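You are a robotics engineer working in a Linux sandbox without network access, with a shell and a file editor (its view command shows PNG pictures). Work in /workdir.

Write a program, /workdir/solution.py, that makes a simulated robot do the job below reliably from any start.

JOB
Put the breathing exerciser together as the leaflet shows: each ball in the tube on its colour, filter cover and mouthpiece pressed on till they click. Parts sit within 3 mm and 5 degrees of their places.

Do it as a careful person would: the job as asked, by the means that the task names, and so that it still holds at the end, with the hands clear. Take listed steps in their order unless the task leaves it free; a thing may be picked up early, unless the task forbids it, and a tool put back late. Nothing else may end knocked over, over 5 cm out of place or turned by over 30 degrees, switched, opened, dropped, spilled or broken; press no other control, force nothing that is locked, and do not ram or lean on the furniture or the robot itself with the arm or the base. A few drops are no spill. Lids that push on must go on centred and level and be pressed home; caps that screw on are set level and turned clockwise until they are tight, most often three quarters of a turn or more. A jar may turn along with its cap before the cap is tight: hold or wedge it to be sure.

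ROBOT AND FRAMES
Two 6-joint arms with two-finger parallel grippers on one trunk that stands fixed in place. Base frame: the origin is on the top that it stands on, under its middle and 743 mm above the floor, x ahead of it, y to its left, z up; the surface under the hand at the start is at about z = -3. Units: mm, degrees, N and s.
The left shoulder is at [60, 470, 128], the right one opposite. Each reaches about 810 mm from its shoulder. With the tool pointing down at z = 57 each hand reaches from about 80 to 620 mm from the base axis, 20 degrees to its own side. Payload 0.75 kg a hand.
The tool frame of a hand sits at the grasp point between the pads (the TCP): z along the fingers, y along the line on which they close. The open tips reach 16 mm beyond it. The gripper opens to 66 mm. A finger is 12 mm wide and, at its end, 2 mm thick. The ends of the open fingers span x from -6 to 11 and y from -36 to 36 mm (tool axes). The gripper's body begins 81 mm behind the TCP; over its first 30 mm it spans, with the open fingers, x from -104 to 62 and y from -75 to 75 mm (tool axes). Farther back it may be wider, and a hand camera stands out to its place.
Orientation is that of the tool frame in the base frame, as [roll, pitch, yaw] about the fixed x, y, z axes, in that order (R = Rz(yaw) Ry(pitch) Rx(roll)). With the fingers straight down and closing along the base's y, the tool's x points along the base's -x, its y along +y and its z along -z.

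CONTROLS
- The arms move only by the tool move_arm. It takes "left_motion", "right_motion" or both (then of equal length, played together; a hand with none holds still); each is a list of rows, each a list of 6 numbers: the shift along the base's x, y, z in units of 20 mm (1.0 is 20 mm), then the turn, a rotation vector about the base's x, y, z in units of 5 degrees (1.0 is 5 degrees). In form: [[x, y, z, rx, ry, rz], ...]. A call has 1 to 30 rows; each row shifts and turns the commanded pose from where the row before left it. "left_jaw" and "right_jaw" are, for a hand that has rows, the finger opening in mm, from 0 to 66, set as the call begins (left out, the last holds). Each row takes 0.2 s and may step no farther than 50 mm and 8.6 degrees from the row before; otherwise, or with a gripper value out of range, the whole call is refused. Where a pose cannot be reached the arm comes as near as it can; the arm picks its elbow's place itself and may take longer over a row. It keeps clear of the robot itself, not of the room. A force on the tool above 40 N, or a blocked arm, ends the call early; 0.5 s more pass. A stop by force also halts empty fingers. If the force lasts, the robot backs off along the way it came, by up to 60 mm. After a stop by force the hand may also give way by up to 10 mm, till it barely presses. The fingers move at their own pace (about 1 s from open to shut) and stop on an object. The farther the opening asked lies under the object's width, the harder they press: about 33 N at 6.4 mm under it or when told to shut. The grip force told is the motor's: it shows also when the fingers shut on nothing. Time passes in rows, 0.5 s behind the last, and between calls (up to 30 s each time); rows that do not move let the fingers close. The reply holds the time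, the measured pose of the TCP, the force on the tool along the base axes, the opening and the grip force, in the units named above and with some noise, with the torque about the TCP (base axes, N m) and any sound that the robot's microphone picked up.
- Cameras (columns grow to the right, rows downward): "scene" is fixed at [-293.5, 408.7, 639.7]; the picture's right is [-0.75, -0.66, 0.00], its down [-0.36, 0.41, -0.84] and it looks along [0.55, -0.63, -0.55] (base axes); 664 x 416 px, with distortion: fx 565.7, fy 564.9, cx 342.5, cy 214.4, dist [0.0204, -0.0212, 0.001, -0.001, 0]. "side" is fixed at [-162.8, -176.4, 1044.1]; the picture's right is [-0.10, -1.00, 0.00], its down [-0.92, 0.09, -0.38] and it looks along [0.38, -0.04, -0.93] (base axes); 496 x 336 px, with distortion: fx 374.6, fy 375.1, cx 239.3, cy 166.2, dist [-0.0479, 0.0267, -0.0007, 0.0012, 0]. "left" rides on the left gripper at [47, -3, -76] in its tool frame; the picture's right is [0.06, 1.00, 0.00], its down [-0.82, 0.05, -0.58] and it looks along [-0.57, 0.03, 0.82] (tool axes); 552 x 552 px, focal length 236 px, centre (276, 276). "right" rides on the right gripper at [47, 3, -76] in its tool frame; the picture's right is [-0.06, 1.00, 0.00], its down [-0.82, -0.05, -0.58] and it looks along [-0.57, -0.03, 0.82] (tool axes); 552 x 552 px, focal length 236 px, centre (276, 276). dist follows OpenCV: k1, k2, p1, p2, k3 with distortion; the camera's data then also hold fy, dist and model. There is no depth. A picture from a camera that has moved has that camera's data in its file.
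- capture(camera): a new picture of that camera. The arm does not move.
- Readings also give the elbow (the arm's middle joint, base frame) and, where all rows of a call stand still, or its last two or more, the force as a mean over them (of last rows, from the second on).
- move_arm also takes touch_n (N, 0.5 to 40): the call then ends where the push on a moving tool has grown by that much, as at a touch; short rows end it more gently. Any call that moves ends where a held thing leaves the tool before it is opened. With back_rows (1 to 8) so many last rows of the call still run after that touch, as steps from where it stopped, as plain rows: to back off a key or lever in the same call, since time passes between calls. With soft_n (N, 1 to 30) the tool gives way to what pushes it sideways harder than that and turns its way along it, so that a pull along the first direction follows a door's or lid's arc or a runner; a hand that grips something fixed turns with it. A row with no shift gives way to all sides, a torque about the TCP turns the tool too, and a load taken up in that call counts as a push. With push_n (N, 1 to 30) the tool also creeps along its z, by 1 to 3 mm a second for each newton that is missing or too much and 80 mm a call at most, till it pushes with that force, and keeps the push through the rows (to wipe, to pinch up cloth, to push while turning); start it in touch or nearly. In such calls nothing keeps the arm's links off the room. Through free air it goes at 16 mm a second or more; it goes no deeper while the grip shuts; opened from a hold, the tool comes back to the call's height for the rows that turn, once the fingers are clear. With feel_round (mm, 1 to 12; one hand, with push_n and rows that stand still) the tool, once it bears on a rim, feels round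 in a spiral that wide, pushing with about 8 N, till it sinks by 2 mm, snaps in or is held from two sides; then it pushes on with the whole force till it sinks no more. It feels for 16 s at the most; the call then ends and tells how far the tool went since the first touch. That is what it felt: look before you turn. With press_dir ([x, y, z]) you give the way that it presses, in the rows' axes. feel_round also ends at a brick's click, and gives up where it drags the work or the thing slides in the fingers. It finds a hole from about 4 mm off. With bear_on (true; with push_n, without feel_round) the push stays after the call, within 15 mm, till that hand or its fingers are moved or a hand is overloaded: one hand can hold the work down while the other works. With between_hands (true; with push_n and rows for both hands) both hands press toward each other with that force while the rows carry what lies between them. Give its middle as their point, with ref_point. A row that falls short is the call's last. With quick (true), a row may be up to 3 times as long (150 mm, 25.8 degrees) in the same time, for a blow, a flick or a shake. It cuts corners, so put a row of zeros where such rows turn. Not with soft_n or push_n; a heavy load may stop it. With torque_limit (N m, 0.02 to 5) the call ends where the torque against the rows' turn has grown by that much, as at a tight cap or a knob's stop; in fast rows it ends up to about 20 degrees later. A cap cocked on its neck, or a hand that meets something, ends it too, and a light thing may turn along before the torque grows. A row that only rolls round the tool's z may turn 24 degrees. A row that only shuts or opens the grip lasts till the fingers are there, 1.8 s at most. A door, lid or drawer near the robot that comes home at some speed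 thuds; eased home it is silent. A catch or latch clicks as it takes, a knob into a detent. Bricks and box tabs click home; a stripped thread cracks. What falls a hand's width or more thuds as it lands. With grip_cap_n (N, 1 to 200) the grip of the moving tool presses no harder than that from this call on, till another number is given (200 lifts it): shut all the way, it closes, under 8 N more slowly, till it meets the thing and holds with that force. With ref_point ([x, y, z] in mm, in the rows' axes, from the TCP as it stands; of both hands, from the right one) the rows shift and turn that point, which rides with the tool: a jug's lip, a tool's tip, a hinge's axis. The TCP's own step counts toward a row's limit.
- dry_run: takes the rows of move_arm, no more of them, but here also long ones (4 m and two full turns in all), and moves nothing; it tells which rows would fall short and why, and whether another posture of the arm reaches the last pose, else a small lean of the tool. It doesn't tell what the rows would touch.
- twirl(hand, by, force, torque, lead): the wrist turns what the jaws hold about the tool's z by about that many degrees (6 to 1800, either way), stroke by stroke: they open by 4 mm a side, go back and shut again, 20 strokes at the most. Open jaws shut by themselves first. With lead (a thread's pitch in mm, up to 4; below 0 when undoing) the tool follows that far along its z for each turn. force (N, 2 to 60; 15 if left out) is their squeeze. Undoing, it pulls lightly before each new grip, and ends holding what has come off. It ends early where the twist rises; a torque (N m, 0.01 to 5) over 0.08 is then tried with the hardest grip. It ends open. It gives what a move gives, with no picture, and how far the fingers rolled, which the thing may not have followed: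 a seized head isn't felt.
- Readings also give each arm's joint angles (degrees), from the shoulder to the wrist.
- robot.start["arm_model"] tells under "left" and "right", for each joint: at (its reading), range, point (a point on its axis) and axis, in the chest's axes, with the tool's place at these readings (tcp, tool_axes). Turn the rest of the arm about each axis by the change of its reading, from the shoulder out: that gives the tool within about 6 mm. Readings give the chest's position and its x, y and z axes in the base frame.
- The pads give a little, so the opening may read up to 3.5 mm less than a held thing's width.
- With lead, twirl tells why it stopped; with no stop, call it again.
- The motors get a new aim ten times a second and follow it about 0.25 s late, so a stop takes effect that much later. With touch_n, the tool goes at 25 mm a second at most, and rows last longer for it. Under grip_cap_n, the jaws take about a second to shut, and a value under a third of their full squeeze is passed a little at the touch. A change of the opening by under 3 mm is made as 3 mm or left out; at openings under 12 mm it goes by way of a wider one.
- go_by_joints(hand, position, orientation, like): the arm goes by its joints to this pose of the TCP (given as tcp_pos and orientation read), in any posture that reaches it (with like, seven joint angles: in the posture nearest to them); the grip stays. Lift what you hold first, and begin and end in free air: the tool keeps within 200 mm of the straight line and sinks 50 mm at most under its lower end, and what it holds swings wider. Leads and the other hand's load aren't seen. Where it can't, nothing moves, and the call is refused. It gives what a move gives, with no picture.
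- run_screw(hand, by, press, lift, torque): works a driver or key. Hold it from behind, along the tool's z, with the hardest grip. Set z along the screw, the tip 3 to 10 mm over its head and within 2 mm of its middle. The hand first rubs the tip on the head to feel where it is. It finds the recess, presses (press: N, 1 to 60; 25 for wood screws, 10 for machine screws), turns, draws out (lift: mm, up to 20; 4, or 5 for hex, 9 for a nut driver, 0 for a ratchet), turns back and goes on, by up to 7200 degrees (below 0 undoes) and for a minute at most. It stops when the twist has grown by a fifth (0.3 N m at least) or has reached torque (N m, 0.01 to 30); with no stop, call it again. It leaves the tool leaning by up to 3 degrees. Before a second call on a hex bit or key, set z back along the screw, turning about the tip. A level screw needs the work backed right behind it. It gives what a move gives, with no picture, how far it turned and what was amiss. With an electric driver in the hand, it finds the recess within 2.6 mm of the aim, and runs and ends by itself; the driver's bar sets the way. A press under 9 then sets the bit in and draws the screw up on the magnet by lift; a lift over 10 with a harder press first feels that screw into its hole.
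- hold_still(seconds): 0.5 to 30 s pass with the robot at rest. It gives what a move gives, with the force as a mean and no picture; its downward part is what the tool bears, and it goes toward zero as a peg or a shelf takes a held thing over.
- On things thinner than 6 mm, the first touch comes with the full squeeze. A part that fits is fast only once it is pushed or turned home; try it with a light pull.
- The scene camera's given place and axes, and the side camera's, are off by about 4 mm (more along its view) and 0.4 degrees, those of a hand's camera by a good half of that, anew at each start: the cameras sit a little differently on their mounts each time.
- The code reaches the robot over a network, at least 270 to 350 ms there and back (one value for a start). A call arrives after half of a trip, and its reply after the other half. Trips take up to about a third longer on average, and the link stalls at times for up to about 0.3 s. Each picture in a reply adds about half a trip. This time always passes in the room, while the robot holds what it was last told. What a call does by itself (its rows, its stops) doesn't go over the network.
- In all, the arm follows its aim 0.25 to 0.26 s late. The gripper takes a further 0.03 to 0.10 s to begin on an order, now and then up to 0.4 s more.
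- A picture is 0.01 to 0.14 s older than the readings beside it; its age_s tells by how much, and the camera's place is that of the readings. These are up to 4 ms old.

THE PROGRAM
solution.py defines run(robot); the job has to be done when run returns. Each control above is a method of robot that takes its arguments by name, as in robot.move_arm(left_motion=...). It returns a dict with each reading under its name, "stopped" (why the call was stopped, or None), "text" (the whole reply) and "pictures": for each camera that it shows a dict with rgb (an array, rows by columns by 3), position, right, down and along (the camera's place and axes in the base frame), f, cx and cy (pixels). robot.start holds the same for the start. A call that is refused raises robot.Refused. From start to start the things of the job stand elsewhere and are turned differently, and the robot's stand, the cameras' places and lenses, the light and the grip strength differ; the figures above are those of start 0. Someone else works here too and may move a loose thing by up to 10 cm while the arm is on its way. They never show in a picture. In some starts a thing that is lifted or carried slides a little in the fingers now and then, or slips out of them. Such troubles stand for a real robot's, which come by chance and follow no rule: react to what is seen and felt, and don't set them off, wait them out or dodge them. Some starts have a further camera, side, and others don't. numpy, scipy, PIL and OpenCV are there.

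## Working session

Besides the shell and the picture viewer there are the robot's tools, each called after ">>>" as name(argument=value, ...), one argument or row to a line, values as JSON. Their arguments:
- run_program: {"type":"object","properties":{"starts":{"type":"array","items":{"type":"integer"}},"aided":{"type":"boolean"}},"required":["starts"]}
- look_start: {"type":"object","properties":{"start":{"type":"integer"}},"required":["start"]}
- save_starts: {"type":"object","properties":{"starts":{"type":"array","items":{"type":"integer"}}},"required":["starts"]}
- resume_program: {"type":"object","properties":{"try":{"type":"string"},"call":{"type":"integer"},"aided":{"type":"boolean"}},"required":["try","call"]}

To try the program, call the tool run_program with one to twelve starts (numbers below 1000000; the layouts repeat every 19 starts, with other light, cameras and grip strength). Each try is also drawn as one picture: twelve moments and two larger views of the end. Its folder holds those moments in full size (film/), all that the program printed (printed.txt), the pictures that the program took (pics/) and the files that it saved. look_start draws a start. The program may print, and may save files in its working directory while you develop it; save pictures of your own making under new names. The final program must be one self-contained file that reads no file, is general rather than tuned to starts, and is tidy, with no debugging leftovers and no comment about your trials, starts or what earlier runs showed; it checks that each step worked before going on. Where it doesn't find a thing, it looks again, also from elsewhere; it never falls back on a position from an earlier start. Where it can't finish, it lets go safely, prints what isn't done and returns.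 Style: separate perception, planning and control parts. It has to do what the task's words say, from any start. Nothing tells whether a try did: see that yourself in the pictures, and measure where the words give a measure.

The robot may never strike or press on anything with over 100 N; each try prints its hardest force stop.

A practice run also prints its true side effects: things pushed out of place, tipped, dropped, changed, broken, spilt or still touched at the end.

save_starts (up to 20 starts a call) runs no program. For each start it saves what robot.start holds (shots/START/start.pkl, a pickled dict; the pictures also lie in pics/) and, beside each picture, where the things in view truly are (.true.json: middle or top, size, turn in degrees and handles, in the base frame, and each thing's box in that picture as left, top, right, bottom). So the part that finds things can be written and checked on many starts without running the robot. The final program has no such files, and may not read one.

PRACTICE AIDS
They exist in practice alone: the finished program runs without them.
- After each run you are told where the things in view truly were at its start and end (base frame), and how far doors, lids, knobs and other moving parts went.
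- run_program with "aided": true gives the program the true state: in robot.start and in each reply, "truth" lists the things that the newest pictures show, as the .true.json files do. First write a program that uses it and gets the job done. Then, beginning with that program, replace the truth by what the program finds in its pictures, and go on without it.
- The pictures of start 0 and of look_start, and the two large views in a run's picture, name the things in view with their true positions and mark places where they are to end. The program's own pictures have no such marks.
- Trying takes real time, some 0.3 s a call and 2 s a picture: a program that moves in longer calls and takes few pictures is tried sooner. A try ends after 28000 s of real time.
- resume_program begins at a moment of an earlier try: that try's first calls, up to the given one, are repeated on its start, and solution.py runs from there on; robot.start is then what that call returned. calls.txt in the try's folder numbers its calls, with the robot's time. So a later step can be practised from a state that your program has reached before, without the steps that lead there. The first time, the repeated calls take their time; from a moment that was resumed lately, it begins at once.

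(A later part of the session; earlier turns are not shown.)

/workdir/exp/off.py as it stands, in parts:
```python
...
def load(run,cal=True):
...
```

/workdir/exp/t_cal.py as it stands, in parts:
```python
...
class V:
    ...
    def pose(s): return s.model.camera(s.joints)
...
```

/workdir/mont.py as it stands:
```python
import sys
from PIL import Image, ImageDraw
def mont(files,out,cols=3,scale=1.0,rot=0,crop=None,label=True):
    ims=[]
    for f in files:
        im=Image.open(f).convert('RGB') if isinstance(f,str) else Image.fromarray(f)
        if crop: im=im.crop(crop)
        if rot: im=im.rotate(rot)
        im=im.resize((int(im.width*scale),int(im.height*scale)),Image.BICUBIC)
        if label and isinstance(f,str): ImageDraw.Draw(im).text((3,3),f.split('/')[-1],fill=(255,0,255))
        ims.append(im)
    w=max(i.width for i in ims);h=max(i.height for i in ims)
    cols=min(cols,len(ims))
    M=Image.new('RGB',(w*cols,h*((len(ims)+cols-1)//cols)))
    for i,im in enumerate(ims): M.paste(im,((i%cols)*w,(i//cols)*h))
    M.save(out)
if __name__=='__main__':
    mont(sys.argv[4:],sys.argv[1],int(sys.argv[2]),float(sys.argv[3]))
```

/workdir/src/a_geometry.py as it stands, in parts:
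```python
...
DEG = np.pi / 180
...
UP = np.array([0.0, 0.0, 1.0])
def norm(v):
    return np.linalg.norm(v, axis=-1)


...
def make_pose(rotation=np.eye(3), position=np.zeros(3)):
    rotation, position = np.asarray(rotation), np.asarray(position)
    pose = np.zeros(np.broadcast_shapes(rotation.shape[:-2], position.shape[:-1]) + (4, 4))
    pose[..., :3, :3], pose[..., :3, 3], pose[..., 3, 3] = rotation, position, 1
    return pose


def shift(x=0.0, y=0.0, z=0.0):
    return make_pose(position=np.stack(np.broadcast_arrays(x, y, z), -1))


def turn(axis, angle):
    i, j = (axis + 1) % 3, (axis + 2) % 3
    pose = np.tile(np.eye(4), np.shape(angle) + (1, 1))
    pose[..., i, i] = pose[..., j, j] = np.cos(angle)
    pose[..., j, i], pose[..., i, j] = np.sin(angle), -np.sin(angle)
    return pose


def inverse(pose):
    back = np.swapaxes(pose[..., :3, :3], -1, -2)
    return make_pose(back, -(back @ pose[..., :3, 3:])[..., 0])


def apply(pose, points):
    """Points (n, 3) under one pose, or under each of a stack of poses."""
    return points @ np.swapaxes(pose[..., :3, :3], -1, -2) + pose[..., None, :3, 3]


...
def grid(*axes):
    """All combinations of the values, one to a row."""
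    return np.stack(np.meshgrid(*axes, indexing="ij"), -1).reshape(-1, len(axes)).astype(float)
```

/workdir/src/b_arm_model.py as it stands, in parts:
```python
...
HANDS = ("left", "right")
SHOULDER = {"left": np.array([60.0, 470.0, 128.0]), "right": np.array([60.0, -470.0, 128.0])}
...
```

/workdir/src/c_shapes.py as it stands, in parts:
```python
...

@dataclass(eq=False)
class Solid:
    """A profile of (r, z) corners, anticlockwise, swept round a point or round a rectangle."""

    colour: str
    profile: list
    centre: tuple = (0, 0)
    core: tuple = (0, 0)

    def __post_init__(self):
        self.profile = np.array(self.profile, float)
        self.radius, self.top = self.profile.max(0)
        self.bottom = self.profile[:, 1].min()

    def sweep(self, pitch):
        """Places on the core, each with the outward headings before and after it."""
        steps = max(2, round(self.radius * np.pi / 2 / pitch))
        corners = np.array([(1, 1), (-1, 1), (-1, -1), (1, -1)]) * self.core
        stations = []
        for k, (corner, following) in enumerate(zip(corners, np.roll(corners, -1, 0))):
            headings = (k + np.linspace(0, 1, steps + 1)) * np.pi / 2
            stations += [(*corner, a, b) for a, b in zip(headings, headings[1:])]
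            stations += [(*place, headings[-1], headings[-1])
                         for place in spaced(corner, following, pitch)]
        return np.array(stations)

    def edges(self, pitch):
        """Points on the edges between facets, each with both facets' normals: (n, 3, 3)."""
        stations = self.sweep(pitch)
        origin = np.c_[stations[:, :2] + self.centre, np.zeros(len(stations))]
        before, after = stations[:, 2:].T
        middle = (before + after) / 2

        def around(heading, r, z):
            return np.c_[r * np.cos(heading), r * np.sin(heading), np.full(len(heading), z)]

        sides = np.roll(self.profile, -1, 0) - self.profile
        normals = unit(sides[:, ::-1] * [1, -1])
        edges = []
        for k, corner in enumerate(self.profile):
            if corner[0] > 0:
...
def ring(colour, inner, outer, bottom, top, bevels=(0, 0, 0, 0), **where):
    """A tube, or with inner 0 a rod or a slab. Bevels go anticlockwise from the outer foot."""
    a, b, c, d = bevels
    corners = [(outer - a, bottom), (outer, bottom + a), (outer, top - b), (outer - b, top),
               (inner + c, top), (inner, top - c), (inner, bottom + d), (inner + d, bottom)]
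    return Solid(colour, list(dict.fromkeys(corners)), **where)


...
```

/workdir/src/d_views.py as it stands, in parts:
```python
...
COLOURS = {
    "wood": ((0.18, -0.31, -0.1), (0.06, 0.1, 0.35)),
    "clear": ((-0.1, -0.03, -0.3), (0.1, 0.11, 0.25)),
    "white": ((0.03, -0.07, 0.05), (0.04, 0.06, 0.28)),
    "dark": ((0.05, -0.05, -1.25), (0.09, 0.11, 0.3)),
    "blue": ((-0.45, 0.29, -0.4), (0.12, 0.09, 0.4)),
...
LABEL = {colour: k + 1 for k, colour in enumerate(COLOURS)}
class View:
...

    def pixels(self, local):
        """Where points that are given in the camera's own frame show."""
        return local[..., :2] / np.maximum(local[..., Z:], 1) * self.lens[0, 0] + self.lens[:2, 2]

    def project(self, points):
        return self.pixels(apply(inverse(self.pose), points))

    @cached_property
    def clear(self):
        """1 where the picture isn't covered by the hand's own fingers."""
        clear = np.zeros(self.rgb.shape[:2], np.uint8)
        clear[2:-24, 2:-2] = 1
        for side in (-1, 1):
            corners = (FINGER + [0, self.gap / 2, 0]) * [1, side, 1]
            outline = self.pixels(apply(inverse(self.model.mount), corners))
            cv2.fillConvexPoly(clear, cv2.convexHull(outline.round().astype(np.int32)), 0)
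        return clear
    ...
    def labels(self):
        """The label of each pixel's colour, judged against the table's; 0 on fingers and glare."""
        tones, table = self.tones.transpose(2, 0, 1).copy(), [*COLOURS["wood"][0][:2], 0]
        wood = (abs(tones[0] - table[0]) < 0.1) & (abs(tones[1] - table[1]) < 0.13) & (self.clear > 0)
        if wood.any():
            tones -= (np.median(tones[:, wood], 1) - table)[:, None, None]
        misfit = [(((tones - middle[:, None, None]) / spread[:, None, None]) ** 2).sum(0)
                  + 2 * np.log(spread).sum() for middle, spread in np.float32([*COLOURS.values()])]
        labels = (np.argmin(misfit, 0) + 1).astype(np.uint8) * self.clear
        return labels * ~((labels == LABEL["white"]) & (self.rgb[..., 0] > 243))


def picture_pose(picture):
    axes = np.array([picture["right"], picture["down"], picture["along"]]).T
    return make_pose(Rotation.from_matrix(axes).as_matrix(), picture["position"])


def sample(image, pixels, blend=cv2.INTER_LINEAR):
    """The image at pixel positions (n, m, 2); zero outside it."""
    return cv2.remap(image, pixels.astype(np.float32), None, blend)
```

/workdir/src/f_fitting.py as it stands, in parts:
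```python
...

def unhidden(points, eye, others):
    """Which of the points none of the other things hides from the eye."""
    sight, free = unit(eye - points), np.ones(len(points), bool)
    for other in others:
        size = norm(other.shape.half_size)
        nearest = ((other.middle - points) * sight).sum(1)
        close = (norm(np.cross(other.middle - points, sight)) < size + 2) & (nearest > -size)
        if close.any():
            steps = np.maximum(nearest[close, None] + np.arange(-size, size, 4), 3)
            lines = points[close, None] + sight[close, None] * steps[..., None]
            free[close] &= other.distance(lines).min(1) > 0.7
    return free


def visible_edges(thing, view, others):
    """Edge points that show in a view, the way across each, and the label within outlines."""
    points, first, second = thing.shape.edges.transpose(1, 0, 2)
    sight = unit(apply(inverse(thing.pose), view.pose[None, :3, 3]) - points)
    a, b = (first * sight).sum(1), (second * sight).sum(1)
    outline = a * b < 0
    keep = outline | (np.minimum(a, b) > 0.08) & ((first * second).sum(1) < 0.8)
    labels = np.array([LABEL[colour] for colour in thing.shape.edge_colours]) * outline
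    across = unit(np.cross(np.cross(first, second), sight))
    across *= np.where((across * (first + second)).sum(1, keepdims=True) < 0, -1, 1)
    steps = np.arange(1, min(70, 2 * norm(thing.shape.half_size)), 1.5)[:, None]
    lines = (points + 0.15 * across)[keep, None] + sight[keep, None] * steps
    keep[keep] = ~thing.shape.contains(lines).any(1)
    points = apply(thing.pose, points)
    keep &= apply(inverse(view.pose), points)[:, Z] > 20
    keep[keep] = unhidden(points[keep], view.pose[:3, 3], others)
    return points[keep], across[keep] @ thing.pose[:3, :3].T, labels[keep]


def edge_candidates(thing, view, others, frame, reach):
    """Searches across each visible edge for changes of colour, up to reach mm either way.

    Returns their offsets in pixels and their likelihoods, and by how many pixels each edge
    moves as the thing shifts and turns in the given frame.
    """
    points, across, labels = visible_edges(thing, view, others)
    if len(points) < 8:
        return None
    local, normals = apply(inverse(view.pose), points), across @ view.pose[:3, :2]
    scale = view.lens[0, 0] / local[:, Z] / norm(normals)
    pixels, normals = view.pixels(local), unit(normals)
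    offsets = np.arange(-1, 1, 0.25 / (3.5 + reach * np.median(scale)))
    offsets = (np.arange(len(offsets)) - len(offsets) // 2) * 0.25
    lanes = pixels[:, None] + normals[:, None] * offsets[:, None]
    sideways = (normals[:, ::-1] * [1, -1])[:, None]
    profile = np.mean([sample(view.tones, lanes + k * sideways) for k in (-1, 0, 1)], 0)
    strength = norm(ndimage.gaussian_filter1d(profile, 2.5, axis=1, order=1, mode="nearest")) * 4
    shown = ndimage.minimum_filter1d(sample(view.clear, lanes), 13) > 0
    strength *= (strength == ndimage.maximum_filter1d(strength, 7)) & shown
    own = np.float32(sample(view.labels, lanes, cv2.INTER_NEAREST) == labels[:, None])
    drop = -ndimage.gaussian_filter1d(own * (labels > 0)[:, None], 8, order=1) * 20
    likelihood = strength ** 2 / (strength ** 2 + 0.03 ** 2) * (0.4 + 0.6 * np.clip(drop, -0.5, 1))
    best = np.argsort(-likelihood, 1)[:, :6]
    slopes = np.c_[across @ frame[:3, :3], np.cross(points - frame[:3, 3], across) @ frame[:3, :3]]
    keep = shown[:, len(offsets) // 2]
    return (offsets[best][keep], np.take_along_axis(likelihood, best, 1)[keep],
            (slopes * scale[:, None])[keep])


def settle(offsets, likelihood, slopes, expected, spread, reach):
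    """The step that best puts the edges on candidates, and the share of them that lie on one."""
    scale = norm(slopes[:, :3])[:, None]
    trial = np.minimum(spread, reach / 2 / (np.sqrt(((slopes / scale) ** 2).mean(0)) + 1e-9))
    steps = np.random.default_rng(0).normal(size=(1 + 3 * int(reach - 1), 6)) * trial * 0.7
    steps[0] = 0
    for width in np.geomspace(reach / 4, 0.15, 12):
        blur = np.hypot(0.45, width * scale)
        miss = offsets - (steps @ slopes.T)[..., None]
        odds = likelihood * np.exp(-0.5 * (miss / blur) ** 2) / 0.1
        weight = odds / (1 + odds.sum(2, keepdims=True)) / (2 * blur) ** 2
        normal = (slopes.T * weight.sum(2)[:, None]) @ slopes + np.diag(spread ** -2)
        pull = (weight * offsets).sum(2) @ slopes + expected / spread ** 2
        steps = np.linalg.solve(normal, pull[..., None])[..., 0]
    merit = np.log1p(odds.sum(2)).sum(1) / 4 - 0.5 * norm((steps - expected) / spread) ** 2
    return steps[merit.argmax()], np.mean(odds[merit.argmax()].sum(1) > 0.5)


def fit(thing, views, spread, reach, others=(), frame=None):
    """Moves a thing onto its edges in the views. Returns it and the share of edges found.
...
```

```bash
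cd /workdir && cat > exp/t_x.py <<'E'
exec(open('/workdir/exp/off.py').read())
def ortho(views,pose,w,h,res=1.0):
    g=grid(np.arange(h,-h,-res),np.arange(-w,w,res));p=apply(pose,np.c_[g[:,1],g[:,0],0*g[:,0]]);st=[]
    for v in views:
        px=v.project(p).reshape(int(2*h/res),-1,2);im=sample(v.rgb,px).astype(np.float32);im[sample(v.clear,px)==0]=np.nan;st.append(im)
    im=np.nan_to_num(np.nanmedian(st,0)).astype(np.uint8)
    for a,b in grid(np.arange(-400,400,20),np.arange(-400,400,20)): cv2.circle(im,(int((a+w)/res),int((h-b)/res)),2 if a%100==0 and b%100==0 else 0,(255,0,255),-1)
    return im
import warnings;warnings.simplefilter('ignore')
ims=[]
for s in range(12):
    views,models,tr,pts=load(f'007_start{s}')
    t=[t for t in tr if 'leaf' in t['name']][0];P=shift(*t['centre'][:2],t['foot_top_z'][0])@turn(Z,t['yaw']*DEG);l=apply(inverse(P),pts);l=l[(abs(l[:,0])<220)&(abs(l[:,1])<110)&(l[:,2]>10)&(l[:,2]<270)]
    k=np.ones(len(l),bool)
    for _ in range(6): c=np.linalg.lstsq(np.c_[l[k][:,[0,2]],np.ones(k.sum())],l[k,1])[0];r=abs(np.c_[l[:,[0,2]],np.ones(len(l))]@c-l[:,1]);k=r<max(2,2*np.median(r))
    print(s,len(pts),k.sum(),np.arctan(c[:2])/DEG,c[2],l[k].min(0),l[k].max(0))
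    if s in(0,6):
        ims.append(ortho(views,P@turn(Z,c[0])@shift(y=c[2])@turn(X,np.pi/2-np.arctan(c[1]))@shift(y=160),240,200))
        t=[t for t in tr if 'board' in t['name']][0];vs=sorted(views,key=lambda v:norm(v.pose[:3,3]-t['centre']))[:7];ims.append(ortho(vs,shift(*t['centre'][:2],t['foot_top_z'][0]+8)@turn(Z,t['yaw']*DEG),120,100,.5))
        ims.append(ortho(views,shift(60,-470,0),240,200));ims.append(ortho(views,shift(0,0,0),120,100,.5))
mont(ims,'/workdir/tmp/a.png',4,1)
E
python exp/t_x.py
```

```text
0 209 188 [-0.35 29.84] -92.31009891236538 [-206.23  -86.91   10.58] [180.05  58.07 260.05]
1 261 198 [ 1.01 29.95] -105.41490944518472 [-201.78  -99.09   14.82] [179.36  42.32 258.65]
2 229 174 [ 0.77 29.54] -91.26598342536703 [-200.8   -87.65   11.25] [180.93  57.41 265.66]
3 237 208 [ 0.44 29.67] -99.74348694089898 [-205.99  -88.86   17.18] [177.5   51.21 265.53]
4 228 158 [ 0.28 29.83] -93.49704348056649 [-200.44  -81.37   19.8 ] [176.81  56.38 262.68]
5 218 163 [-0.15 29.97] -99.3001014100004 [-202.29  -84.51   23.75] [175.22  51.05 260.89]
6 283 195 [-0.44 29.85] -98.56265207901333 [-199.84  -87.89   15.53] [178.26  52.26 262.75]
7 230 187 [-0.86 29.83] -99.39334248497683 [-199.74  -90.95   13.6 ] [186.29  52.6  263.91]
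8 170 140 [-0.81 29.89] -95.5410535599149 [-193.33  -84.37   17.96] [185.37  55.8  261.63]
9 212 147 [-0.57 29.96] -95.28694987590069 [-197.67  -78.49   28.53] [158.57  54.83 262.13]
10 264 204 [ 0.61 29.92] -92.20983049019769 [-204.74  -81.4    18.18] [174.4   56.51 261.14]
11 317 260 [ 0.2  30.08] -93.54315046897061 [-198.63  -85.8    14.38] [196.79  58.21 261.14]
```

View /workdir/tmp/a.png

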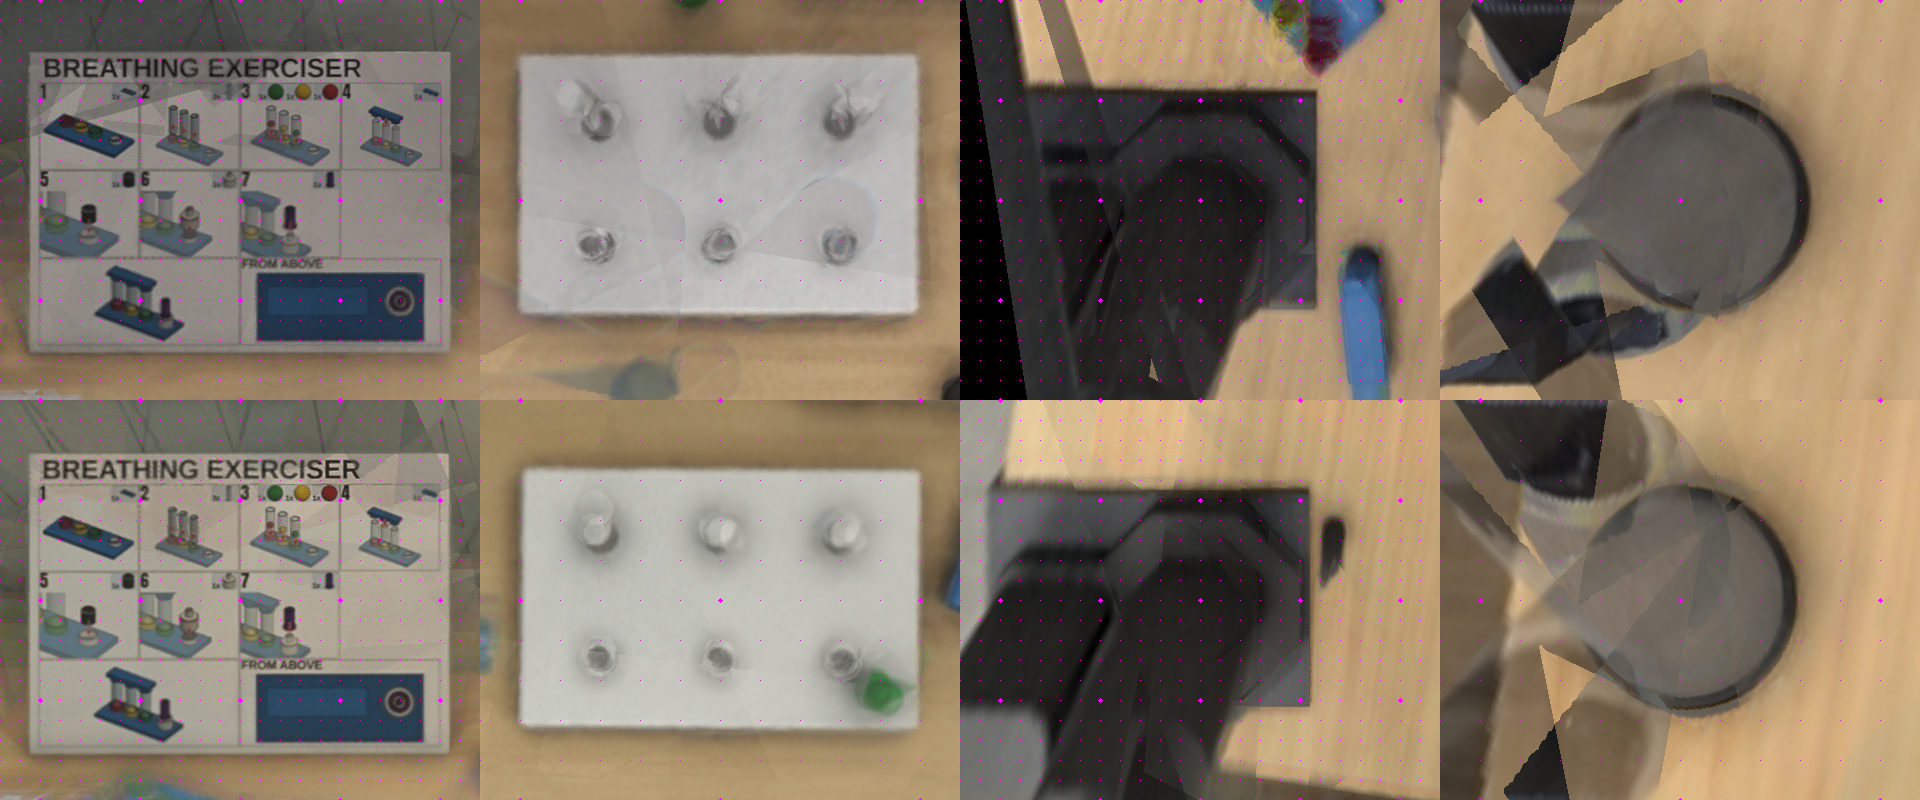

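```bash
cd /workdir && python - <<'E'
p='src/c_shapes.py';s=open(p).read()
s=s[:s.index('@dataclass(eq=False)\nclass Shape')]+'''@dataclass(eq=False)
class Shape:
    """A kind of thing. Its origin is the middle of its foot and z is up, as it is assembled.

    tilts lists the angles (degrees about x) at which it can rest on a table.
    """

    name: str
    solids: list
    tilts: tuple = (0,)
    pitch: float = 1.5

    @cached_property
    def edges(self):
        return np.vstack([solid.edges(self.pitch) for solid in self.solids])

    @cached_property
    def edge_colours(self):
        return [solid.colour for solid in self.solids for _ in solid.edges(self.pitch)]

    @cached_property
    def height(self):
        return max(solid.top for solid in self.solids)

    @cached_property
    def half_size(self):
        return abs(self.edges[:, 0] - UP * self.height / 2).max(0)

    @property
    def colour(self):
        return self.solids[0].colour

    @property
    def is_round(self):
        return not any(self.solids[0].core)

    @cached_property
    def rests(self):
        """Its poses on the table, with its middle over the origin."""
        poses = turn(X, np.array(self.tilts) * DEG) @ shift(z=-self.height / 2)
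        return shift(z=-apply(poses, self.edges[:, 0])[..., Z].min(1)) @ poses

    def distance(self, points):
        return np.min([solid.distance(points) for solid in self.solids], 0)

    def contains(self, points):
        return np.any([solid.contains(points) for solid in self.solids], 0)


@dataclass(eq=False)
class Thing:
    shape: Shape
    pose: np.ndarray

    @property
    def middle(self):
        return self.pose[:3, 3] + self.pose[:3, Z] * self.shape.height / 2

    @property
    def lowest(self):
        return apply(self.pose, self.shape.edges[:, 0])[:, Z].min()

    def distance(self, points):
        return self.shape.distance(apply(inverse(self.pose), points))


PLATE, COLLAR_DEPTH, COVER_SHOULDER, BOARD_PLATE = 10.0, 14.0, 28.0, 8.0
TUBE_SOCKETS = {"red": (-75.0, 8.0), "yellow": (-30.0, 8.0), "green": (15.0, 8.0)}
FILTER_SOCKET = (78.0, 8.0)

BASE = Shape("base",
             [ring("blue", 0, 2.5, 0, PLATE, (0.5, 0.5, 0, 0), core=(107.5, 42.5))]
             + [ring(colour, 14.4, 18, PLATE, 26, centre=at) for colour, at in TUBE_SOCKETS.items()]
             + [ring("white", 12.5, 16, PLATE, 24, centre=FILTER_SOCKET)], pitch=2.5)
TUBE = Shape("tube", [ring("clear", 11.5, 14, 0, 100)], tilts=(0, 90), pitch=2.0)
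BALLS = {colour: Shape(colour + " ball",
                       [Solid(colour, [(10 * np.sin(a).round(6), 10 - 10 * np.cos(a))
                                       for a in np.linspace(0, np.pi, 17)])], pitch=2.0)
         for colour in TUBE_SOCKETS}
BRIDGE = Shape("bridge",
               [ring("blue", 0, 2, COLLAR_DEPTH, 22, (0.5, 0.5, 0, 0), core=(64, 17))]
               + [ring("blue", 14.5, 18, 0, COLLAR_DEPTH, centre=(x, 0)) for x in (-45, 0, 45)],
               tilts=(0, 86, 180), pitch=2.0)
FILTER = Shape("filter", [ring("dark", 0, 11.8, 0, 24)], tilts=(0, 90))
COVER = Shape("filter cover",
              [Solid("white", [(20, 0), (20, 26.75), (18.75, COVER_SHOULDER), (5, COVER_SHOULDER),
                               (5, 25), (16.5, 25), (16.5, 0)]),
               ring("white", 4.8, 7.8, COVER_SHOULDER, 44, (0, 0.9, 0, 0))], tilts=(0, 90, 126))
MOUTHPIECE = Shape("mouthpiece", [ring("purple", 8, 14.5, 0, 6, (0, 0, 0, 1.4)),
                                  ring("purple", 8, 11.3, 6, 50)], tilts=(94, 0, 180))

BOARD = Shape("drying board",
              [ring("white", 0, 2, 0, BOARD_PLATE, core=(98, 63))]
              + [ring("white", 0, 8, BOARD_PLATE, 22, centre=(x, 32)) for x in (-60, 0, 60)]
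              + [ring("white", 5, 8, BOARD_PLATE, 11, centre=(x, -30)) for x in (-60, 0, 60)],
              pitch=3.0)
POT = Shape("pot", [ring("clay", 0, 55, 0, 90)], pitch=5.0)
PLANT = Shape("plant", [ring("green", 0, 100, 0, 260)], pitch=20.0)
LEAFLET_LEAN = 30 * DEG
LEAFLET = Shape("leaflet", [ring("white", 0, 1, 0, 1, core=(209, 149))], pitch=6.0)
STAND = Shape("leaflet's stand", [ring("white", 0, 1, -240, 1, core=(209, 153))], pitch=40.0)
PEDESTAL = Shape("pedestal", [ring("dark", 0, 1, 0, 12, core=(160, 109), centre=(-50, 0)),
                              ring("dark", 0, 108, 0, 28), ring("dark", 0, 68, 0, 175)], pitch=40.0)
MAST = Shape("mast", [ring("dark", 0, 60, 0, 110), ring("dark", 0, 45, 0, 800)], pitch=40.0)


'''
open(p,'w').write(s)

p='src/f_fitting.py';s=open(p).read()
s=s.replace('''    offsets = np.arange(-1, 1, 0.25 / (3.5 + reach * np.median(scale)))
    offsets = (np.arange(len(offsets)) - len(offsets) // 2) * 0.25
''','''    half = int(4 * (3.5 + reach * np.median(scale)))
    offsets = np.arange(-half, half + 1) / 4
''').replace('shown[:, len(offsets) // 2]','shown[:, half]')
s=s.replace('''    profile = np.mean([sample(view.tones, lanes + k * sideways) for k in (-1, 0, 1)], 0)
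    strength = norm(ndimage.gaussian_filter1d(profile, 2.5, axis=1, order=1, mode="nearest")) * 4
''','''    profile = sum(np.float32(sample(view.rgb, lanes + k * sideways)) for k in (-1, 0, 1)) / 3
    change = ndimage.gaussian_filter1d(profile, 2.5, axis=1, order=1, mode="nearest") * 4
    strength = norm(change @ CONTRASTS.T) / (profile.mean() + 20)
''')
s=s.replace('''def unhidden''','''CONTRASTS = np.float32([(2, -2, 0), (0, -2, 2), (0.33, 0.33, 0.33)])


def unhidden''')
s=s.replace("np.mean(odds[merit.argmax()].sum(1) > 0.5)","np.minimum(odds[merit.argmax()].sum(1) / 3, 1).mean()")
s=s.replace("np.arange(1, min(70, 2 * norm(thing.shape.half_size)), 1.5)","np.arange(1, min(100, 2 * norm(thing.shape.half_size)), 1.7)")
open(p,'w').write(s)

p='src/d_views.py';s=open(p).read()
a=s.index('    @cached_property\n    def tones');b=s.index('    @cached_property\n    def labels')
s=s[:a]+s[b:]
s=s.replace('''        tones, table = self.tones.transpose(2, 0, 1).copy(), [*COLOURS["wood"][0][:2], 0]
''','''        red, green, blue = cv2.split(np.log(cv2.GaussianBlur(self.rgb + np.float32(4), (0, 0), 0.6)))
        tones, table = np.array([red - green, blue - green, green]), [*COLOURS["wood"][0][:2], 0]
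''')
s=s.replace('''

def picture_pose''','''
    def labels_at(self, points):
        local = apply(inverse(self.pose), points)
        return sample(self.labels, self.pixels(local)[None], cv2.INTER_NEAREST)[0] * (local[:, Z] > 1)


def picture_pose''',1)
open(p,'w').write(s)
E
cat > src/g_search.py <<'E'
# ======================================================================================
# Perception: finding things
# ======================================================================================

CELL = 3.0
TABLE_LOW, TABLE_HIGH = np.array([-60.0, -780.0]), np.array([780.0, 720.0])


class ColourMap:
    """Tells, for level slices over the table, where the views agree on a colour."""

    def __init__(self, views):
        self.views, self.slices = views, {}

    def slice(self, height):
        if height not in self.slices:
            size = tuple(((TABLE_HIGH - TABLE_LOW) / CELL).astype(int))
            to_base = np.array([[CELL, 0, TABLE_LOW[X]], [0, CELL, TABLE_LOW[Y]],
                                [0, 0, height], [0, 0, 1]])
            votes = np.zeros((len(LABEL) + 1,) + size[::-1], np.float32)
            rows, columns = np.indices(size[::-1])
            for view in self.views:
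                warp = view.lens @ inverse(view.pose)[:3] @ to_base
                labels = cv2.warpPerspective(view.labels, warp, size,
                                             flags=cv2.INTER_NEAREST | cv2.WARP_INVERSE_MAP)
                depth = warp[2, 0] * columns + warp[2, 1] * rows + warp[2, 2]
                votes[labels, rows, columns] += (depth > 30) * 300 / np.maximum(depth, 300)
            self.slices[height] = votes / (votes[1:].sum(0) + 0.4)
        return self.slices[height]

    def candidates(self, shape, rest, known, count):
        """The likeliest places for a shape in one attitude, away from the known things."""
        turned = not shape.is_round or abs(rest[Z, Z]) < 0.9
        radius = norm(shape.half_size)
        yaws = np.linspace(0, np.pi, int(6 + radius / 5) if turned else 1, endpoint=False)
        span = np.arange(-int(radius / CELL) - 4, int(radius / CELL) + 5) * CELL
        level = Thing(shape, rest).middle[Z]
        heights = [level * 0.5, level, level * 1.6] if level > 40 else [
            apply(rest, UP[None] * shape.solids[0].profile[:, 1].mean())[0, Z]]
        scores = []
        for yaw in yaws:
            thing, score = Thing(shape, turn(Z, yaw) @ rest), 0
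            for height in heights:
                gaps = thing.distance(grid(span, span, [height])).reshape(len(span), -1).T
                inside, around = gaps < -1, (gaps > 3) & (gaps < 12)
                votes = self.slice(5 * round(height / 5))[LABEL[shape.colour]]
                score += cv2.filter2D(votes, -1, inside / inside.sum() - around / around.sum())
            scores.append(score / len(heights))
        best, yaw, found = np.max(scores, 0), yaws[np.argmax(scores, 0)], []
        peaks = np.argwhere((best > 0.18) & (best == ndimage.maximum_filter(best, 7)))
        for row, column in sorted(peaks, key=lambda peak: -best[tuple(peak)]):
            place = shift(*(TABLE_LOW + CELL * np.array([column, row])))
            thing = Thing(shape, place @ turn(Z, yaw[row, column]) @ rest)
            if len(found) < count and not overlaps(thing, known + found):
                found.append(thing)
        return found


def core_points(thing):
    """Points that lie well inside a thing's main solid."""
    solid = max(thing.shape.solids, key=lambda s: (s.radius + sum(s.core)) * (s.top - s.bottom))
    sizes = np.r_[np.add(solid.core, solid.radius * 0.6), (solid.top - solid.bottom) / 2]
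    points = grid(*[np.linspace(-0.7, 0.7, 3 + int(size / 15)) * size for size in sizes])
    return apply(thing.pose, points + UP * (solid.top + solid.bottom) / 2)


def overlaps(thing, others):
    return any(np.mean(other.distance(core_points(thing)) < 0) > 0.25
               or np.mean(thing.distance(core_points(other)) < 0) > 0.5 for other in others)


def best_views(thing, views, others, count):
    """The views that show most of a thing, and largest."""
    points = core_points(thing)
    worth = [np.mean((view.labels_at(points) > 0) & unhidden(points, view.pose[:3, 3], others))
             / norm(view.pose[:3, 3] - thing.middle) for view in views]
    return [views[k] for k in np.argsort(worth)[::-1][:count] if worth[k] > 0]


def colour_share(thing, views, others):
    """How much of what shows of a thing has its colour; None if too little of it shows."""
    points = core_points(thing)
    labels = np.concatenate([view.labels_at(points)[unhidden(points, view.pose[:3, 3], others)]
                             for view in views])
    labels = labels[labels > 0]
    if len(labels) < 0.3 * len(points):
        return None
    share = np.mean(labels == LABEL[thing.shape.colour])
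    return share + 0.5 * (thing.shape is TUBE) * np.mean(labels == LABEL["white"])


def search(shape, colours, known, count=1, slack=1.0):
    """Up to count things of a shape, best first. slack is the doubt in the table's height."""
    rated = []
    for rest, handicap in zip(shape.rests, (1, 0.93, 0.93)):
        for guess in colours.candidates(shape, rest, known, count + 1):
            guess.pose[Z, 3] += ground_under(guess, known)
            views = best_views(guess, colours.views, known, 5)
            ends_differ = shape not in (TUBE, FILTER) and not (shape.is_round and abs(rest[Z, Z]) > 0.9)
            about = make_pose(position=guess.middle)
            for yaw in (0, np.pi)[:1 + ends_differ] if views else ():
                thing = Thing(shape, about @ turn(Z, yaw) @ inverse(about) @ guess.pose)
                thing, support = fit(thing, views, [8, 8, slack, slack / 5, slack / 5, 8], 9, known)
                rating = handicap * support * (colour_share(thing, views, known) or 0)
                rated.append((rating, thing))
    found = []
    for rating, thing in sorted(rated, key=lambda pair: -pair[0]):
        thing.rating = rating  #DEV
        if rating > 0.2 and len(found) < count and not overlaps(thing, known + found):
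            found.append(thing)
    search.rated = rated  #DEV
    return found


def ground_under(thing, known):
    foot = np.array([[*thing.middle[:2], BOARD_PLATE / 2]])
    return BOARD_PLATE * any(other.shape is BOARD and other.distance(foot)[0] < 1 for other in known)


def find_leaflet(points, views):
    """The leaflet's stand, from the points that lie in a plane with its lean; None if none do."""
    points = points[(points[:, Z] > 5) & (points[:, Z] < 275) & (norm(points) < 1000)]
    frames = turn(Z, np.arange(0, 360, 0.5) * DEG) @ turn(X, np.pi / 2 - LEAFLET_LEAN)
    best = None
    for frame in frames:
        local = apply(inverse(frame), points)
        near = abs(local[:, None, Z] - local[:, Z]) < 4
        if near.any() and (best is None or near.sum(1).max() > len(best[1])):
            best = frame, local[near[near.sum(1).argmax()]]
    if best is None or len(best[1]) < 25:
        return None
    sheet = Thing(LEAFLET, best[0] @ shift(*np.percentile(best[1], (1, 99), axis=0).mean(0)))
    sheet, _ = fit(sheet, best_views(sheet, views, [], 6), [30, 15, 1, 0.5, 0.5, 1], 35,
                   frame=sheet.pose)
    return Thing(STAND, sheet.pose)


E
cat > exp/t_search.py <<'E'
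exec(open('/workdir/exp/off.py').read())
for s in map(int,sys.argv[1:]):
    views,models,tr,pts=load(f'007_start{s}');t0=time.time()
    known=[Thing(MAST,np.eye(4))]+[Thing(PEDESTAL,shift(*SHOULDER[h][:2])) for h in HANDS]
    st=find_leaflet(pts,views);known.append(st);cm=ColourMap(views)
    t=[t for t in tr if 'leaf' in t['name']][0];print(s,'leaf',(turn(Z,-t['yaw']*DEG)@shift(*-np.array(t['centre']))@st.pose)[:3,3],'pot',[p.middle for p in cm.candidates(POT,POT.rests[0],known,2)],[t['centre'] for t in tr if 'pot' in t['name']])
    TT=[x for x in map(true_thing,tr) if x]
    for sh,n in [(BASE,1),(BOARD,1),(BRIDGE,1),(MOUTHPIECE,1),*[(b,1) for b in BALLS.values()],(FILTER,1),(TUBE,3),(COVER,1)]:
        t1=time.time();f=search(sh,cm,known,n,5);known+=f
        print(f'  {sh.name:13s} {time.time()-t1:.1f}s',*[f'{x.rating:.2f} {min((x.middle-y.middle for y in TT if y.shape is sh),key=norm,default=np.zeros(3)).round()} t{np.arccos(x.pose[2,2])/DEG:.0f}' for x in f],'MISSING' if len(f)<n else '','| rest',np.sort([r for r,x in search.rated if x not in f])[::-1][:3])
E
python exp/t_search.py 0 1 > tmp/o1 & python exp/t_search.py 5 10 > tmp/o2; wait; cat tmp/o1 tmp/o2
```

```text
0 leaf [ -0.5  -12.69   5.08] pot [array([654., 261.,  45.])] [[659.0, 262.0, 122.0]]
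  base          5.2s 0.38 [ 8. -0.  1.] t0  | rest [0.28 0.08 0.07]
  drying board  3.0s 0.64 [ 8. -0.  0.] t0  | rest [0.59 0.22 0.22]
  bridge        7.5s 0.55 [ 6. -0. -2.] t0  | rest [0.55 0.46 0.46]
  mouthpiece    1.1s 0.70 [ 7. -1.  2.] t93  | rest [0.47 0.2  0.18]
  red ball      0.2s 0.84 [ 8. -1.  2.] t0  | rest []
  yellow ball   0.1s 0.72 [ 8. -1.  1.] t0  | rest []
  green ball    0.2s 0.90 [ 9. -2.  2.] t0  | rest [0.15]
  filter        0.7s 0.89 [ 8. -1.  1.] t1  | rest [0.48 0.3  0.25]
  tube          2.4s 0.60 [ 9. -1.  1.] t90 0.50 [ 8. -1.  1.] t1 0.43 [ 8. -2.  0.] t1  | rest [0.17 0.1  0.1 ]
  filter cover  3.1s 0.62 [ 7. -1.  2.] t0  | rest [0.35 0.33 0.29]
1 leaf [ -6.97 -27.67   0.74] pot [array([657., 567.,  45.]), array([ 408., -729.,   45.])] [[684.0, 575.0, 123.0]]
  base          4.5s 0.41 [-3.  2. -2.] t0  | rest [0.27 0.06 0.06]
  drying board  2.7s 0.62 [-10.   3.  -4.] t1  | rest [0.58 0.2  0.19]
  bridge        6.9s 0.76 [-4.  5. -2.] t1  | rest [0.76 0.37 0.37]
  mouthpiece    1.6s 0.65 [ 1.  4. -0.] t94  | rest [0.43 0.26 0.22]
  red ball      0.2s 0.65 [-6.  0. -2.] t0  | rest []
  yellow ball   0.2s 0.73 [-6.  3. -2.] t0  | rest [0.06]
  green ball    0.2s 0.87 [-5.  3. -1.] t0  | rest [0.2]
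  filter        0.6s 0.79 [-1.  5. -1.] t1  | rest [0.37 0.34 0.25]
  tube          2.4s 0.42 [-9. -1. -4.] t1 0.41 [-8. -0. -3.] t0 0.41 [-8.  1. -3.] t0  | rest [0.33 0.18 0.11]
  filter cover  3.2s 0.63 [-1.  3. -1.] t0  | rest [0.32 0.27 0.26]
5 leaf [ -2.   -21.32   1.99] pot [array([654., 591.,  45.])] [[669.0, 599.0, 119.0]]
  base          4.6s 0.40 [-2.  1. -1.] t0  | rest [0.28 0.04 0.03]
  drying board  2.1s 0.64 [-2.  2. -2.] t1  | rest [0.59 0.12 0.1 ]
  bridge        6.5s 0.78 [ 0.  0. -2.] t1  | rest [0.78 0.34 0.34]
  mouthpiece    2.0s 0.68 [-0.  0. -1.] t93  | rest [0.4  0.22 0.21]
  red ball      0.2s 0.93 [-2.  1. -1.] t0  | rest []
  yellow ball   0.1s 0.67 [-1.  1. -2.] t0  | rest []
  green ball    0.2s 0.91 [-1.  1. -2.] t0  | rest [0.23]
  filter        0.6s 0.74 [-1.  1. -2.] t1  | rest [0.32 0.32 0.19]
  tube          2.5s 0.61 [-2.  3. -1.] t0 0.57 [-2.  2. -0.] t0 0.50 [-2.  2. -1.] t0  | rest [0.34 0.18 0.17]
  filter cover  3.3s 0.64 [-0.  2. -1.] t1  | rest [0.37 0.33 0.26]
10 leaf [ -3.52 -13.9    0.68] pot [array([576., 477.,  45.])] [[589.0, 484.0, 116.0]]
  base          4.8s 0.44 [ 7.  2. -1.] t0  | rest [0.32 0.14 0.14]
  drying board  2.6s 0.65 [ 6.  0. -3.] t1  | rest [0.61 0.23 0.23]
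  bridge        9.7s 0.71 [ 8.  2. -1.] t1  | rest [0.71 0.48 0.48]
  mouthpiece    1.2s 0.74 [8. 3. 0.] t92  | rest [0.43 0.22 0.18]
  red ball      0.2s 0.78 [ 5. -0. -0.] t0  | rest []
  yellow ball   0.1s 0.72 [ 7.  2. -1.] t0  | rest []
  green ball    0.2s 0.94 [ 5.  2. -1.] t0  | rest [0.17]
  filter        0.6s 0.88 [ 7.  3. -1.] t2  | rest [0.35 0.34 0.33]
  tube          2.1s 0.62 [ 5.  1. -1.] t89 0.45 [ 5.  0. -1.] t1 0.44 [ 5.  0. -1.] t0  | rest [0.16 0.12 0.1 ]
  filter cover  3.3s 0.62 [ 7.  3. -0.] t0  | rest [0.25 0.25 0.25]
```

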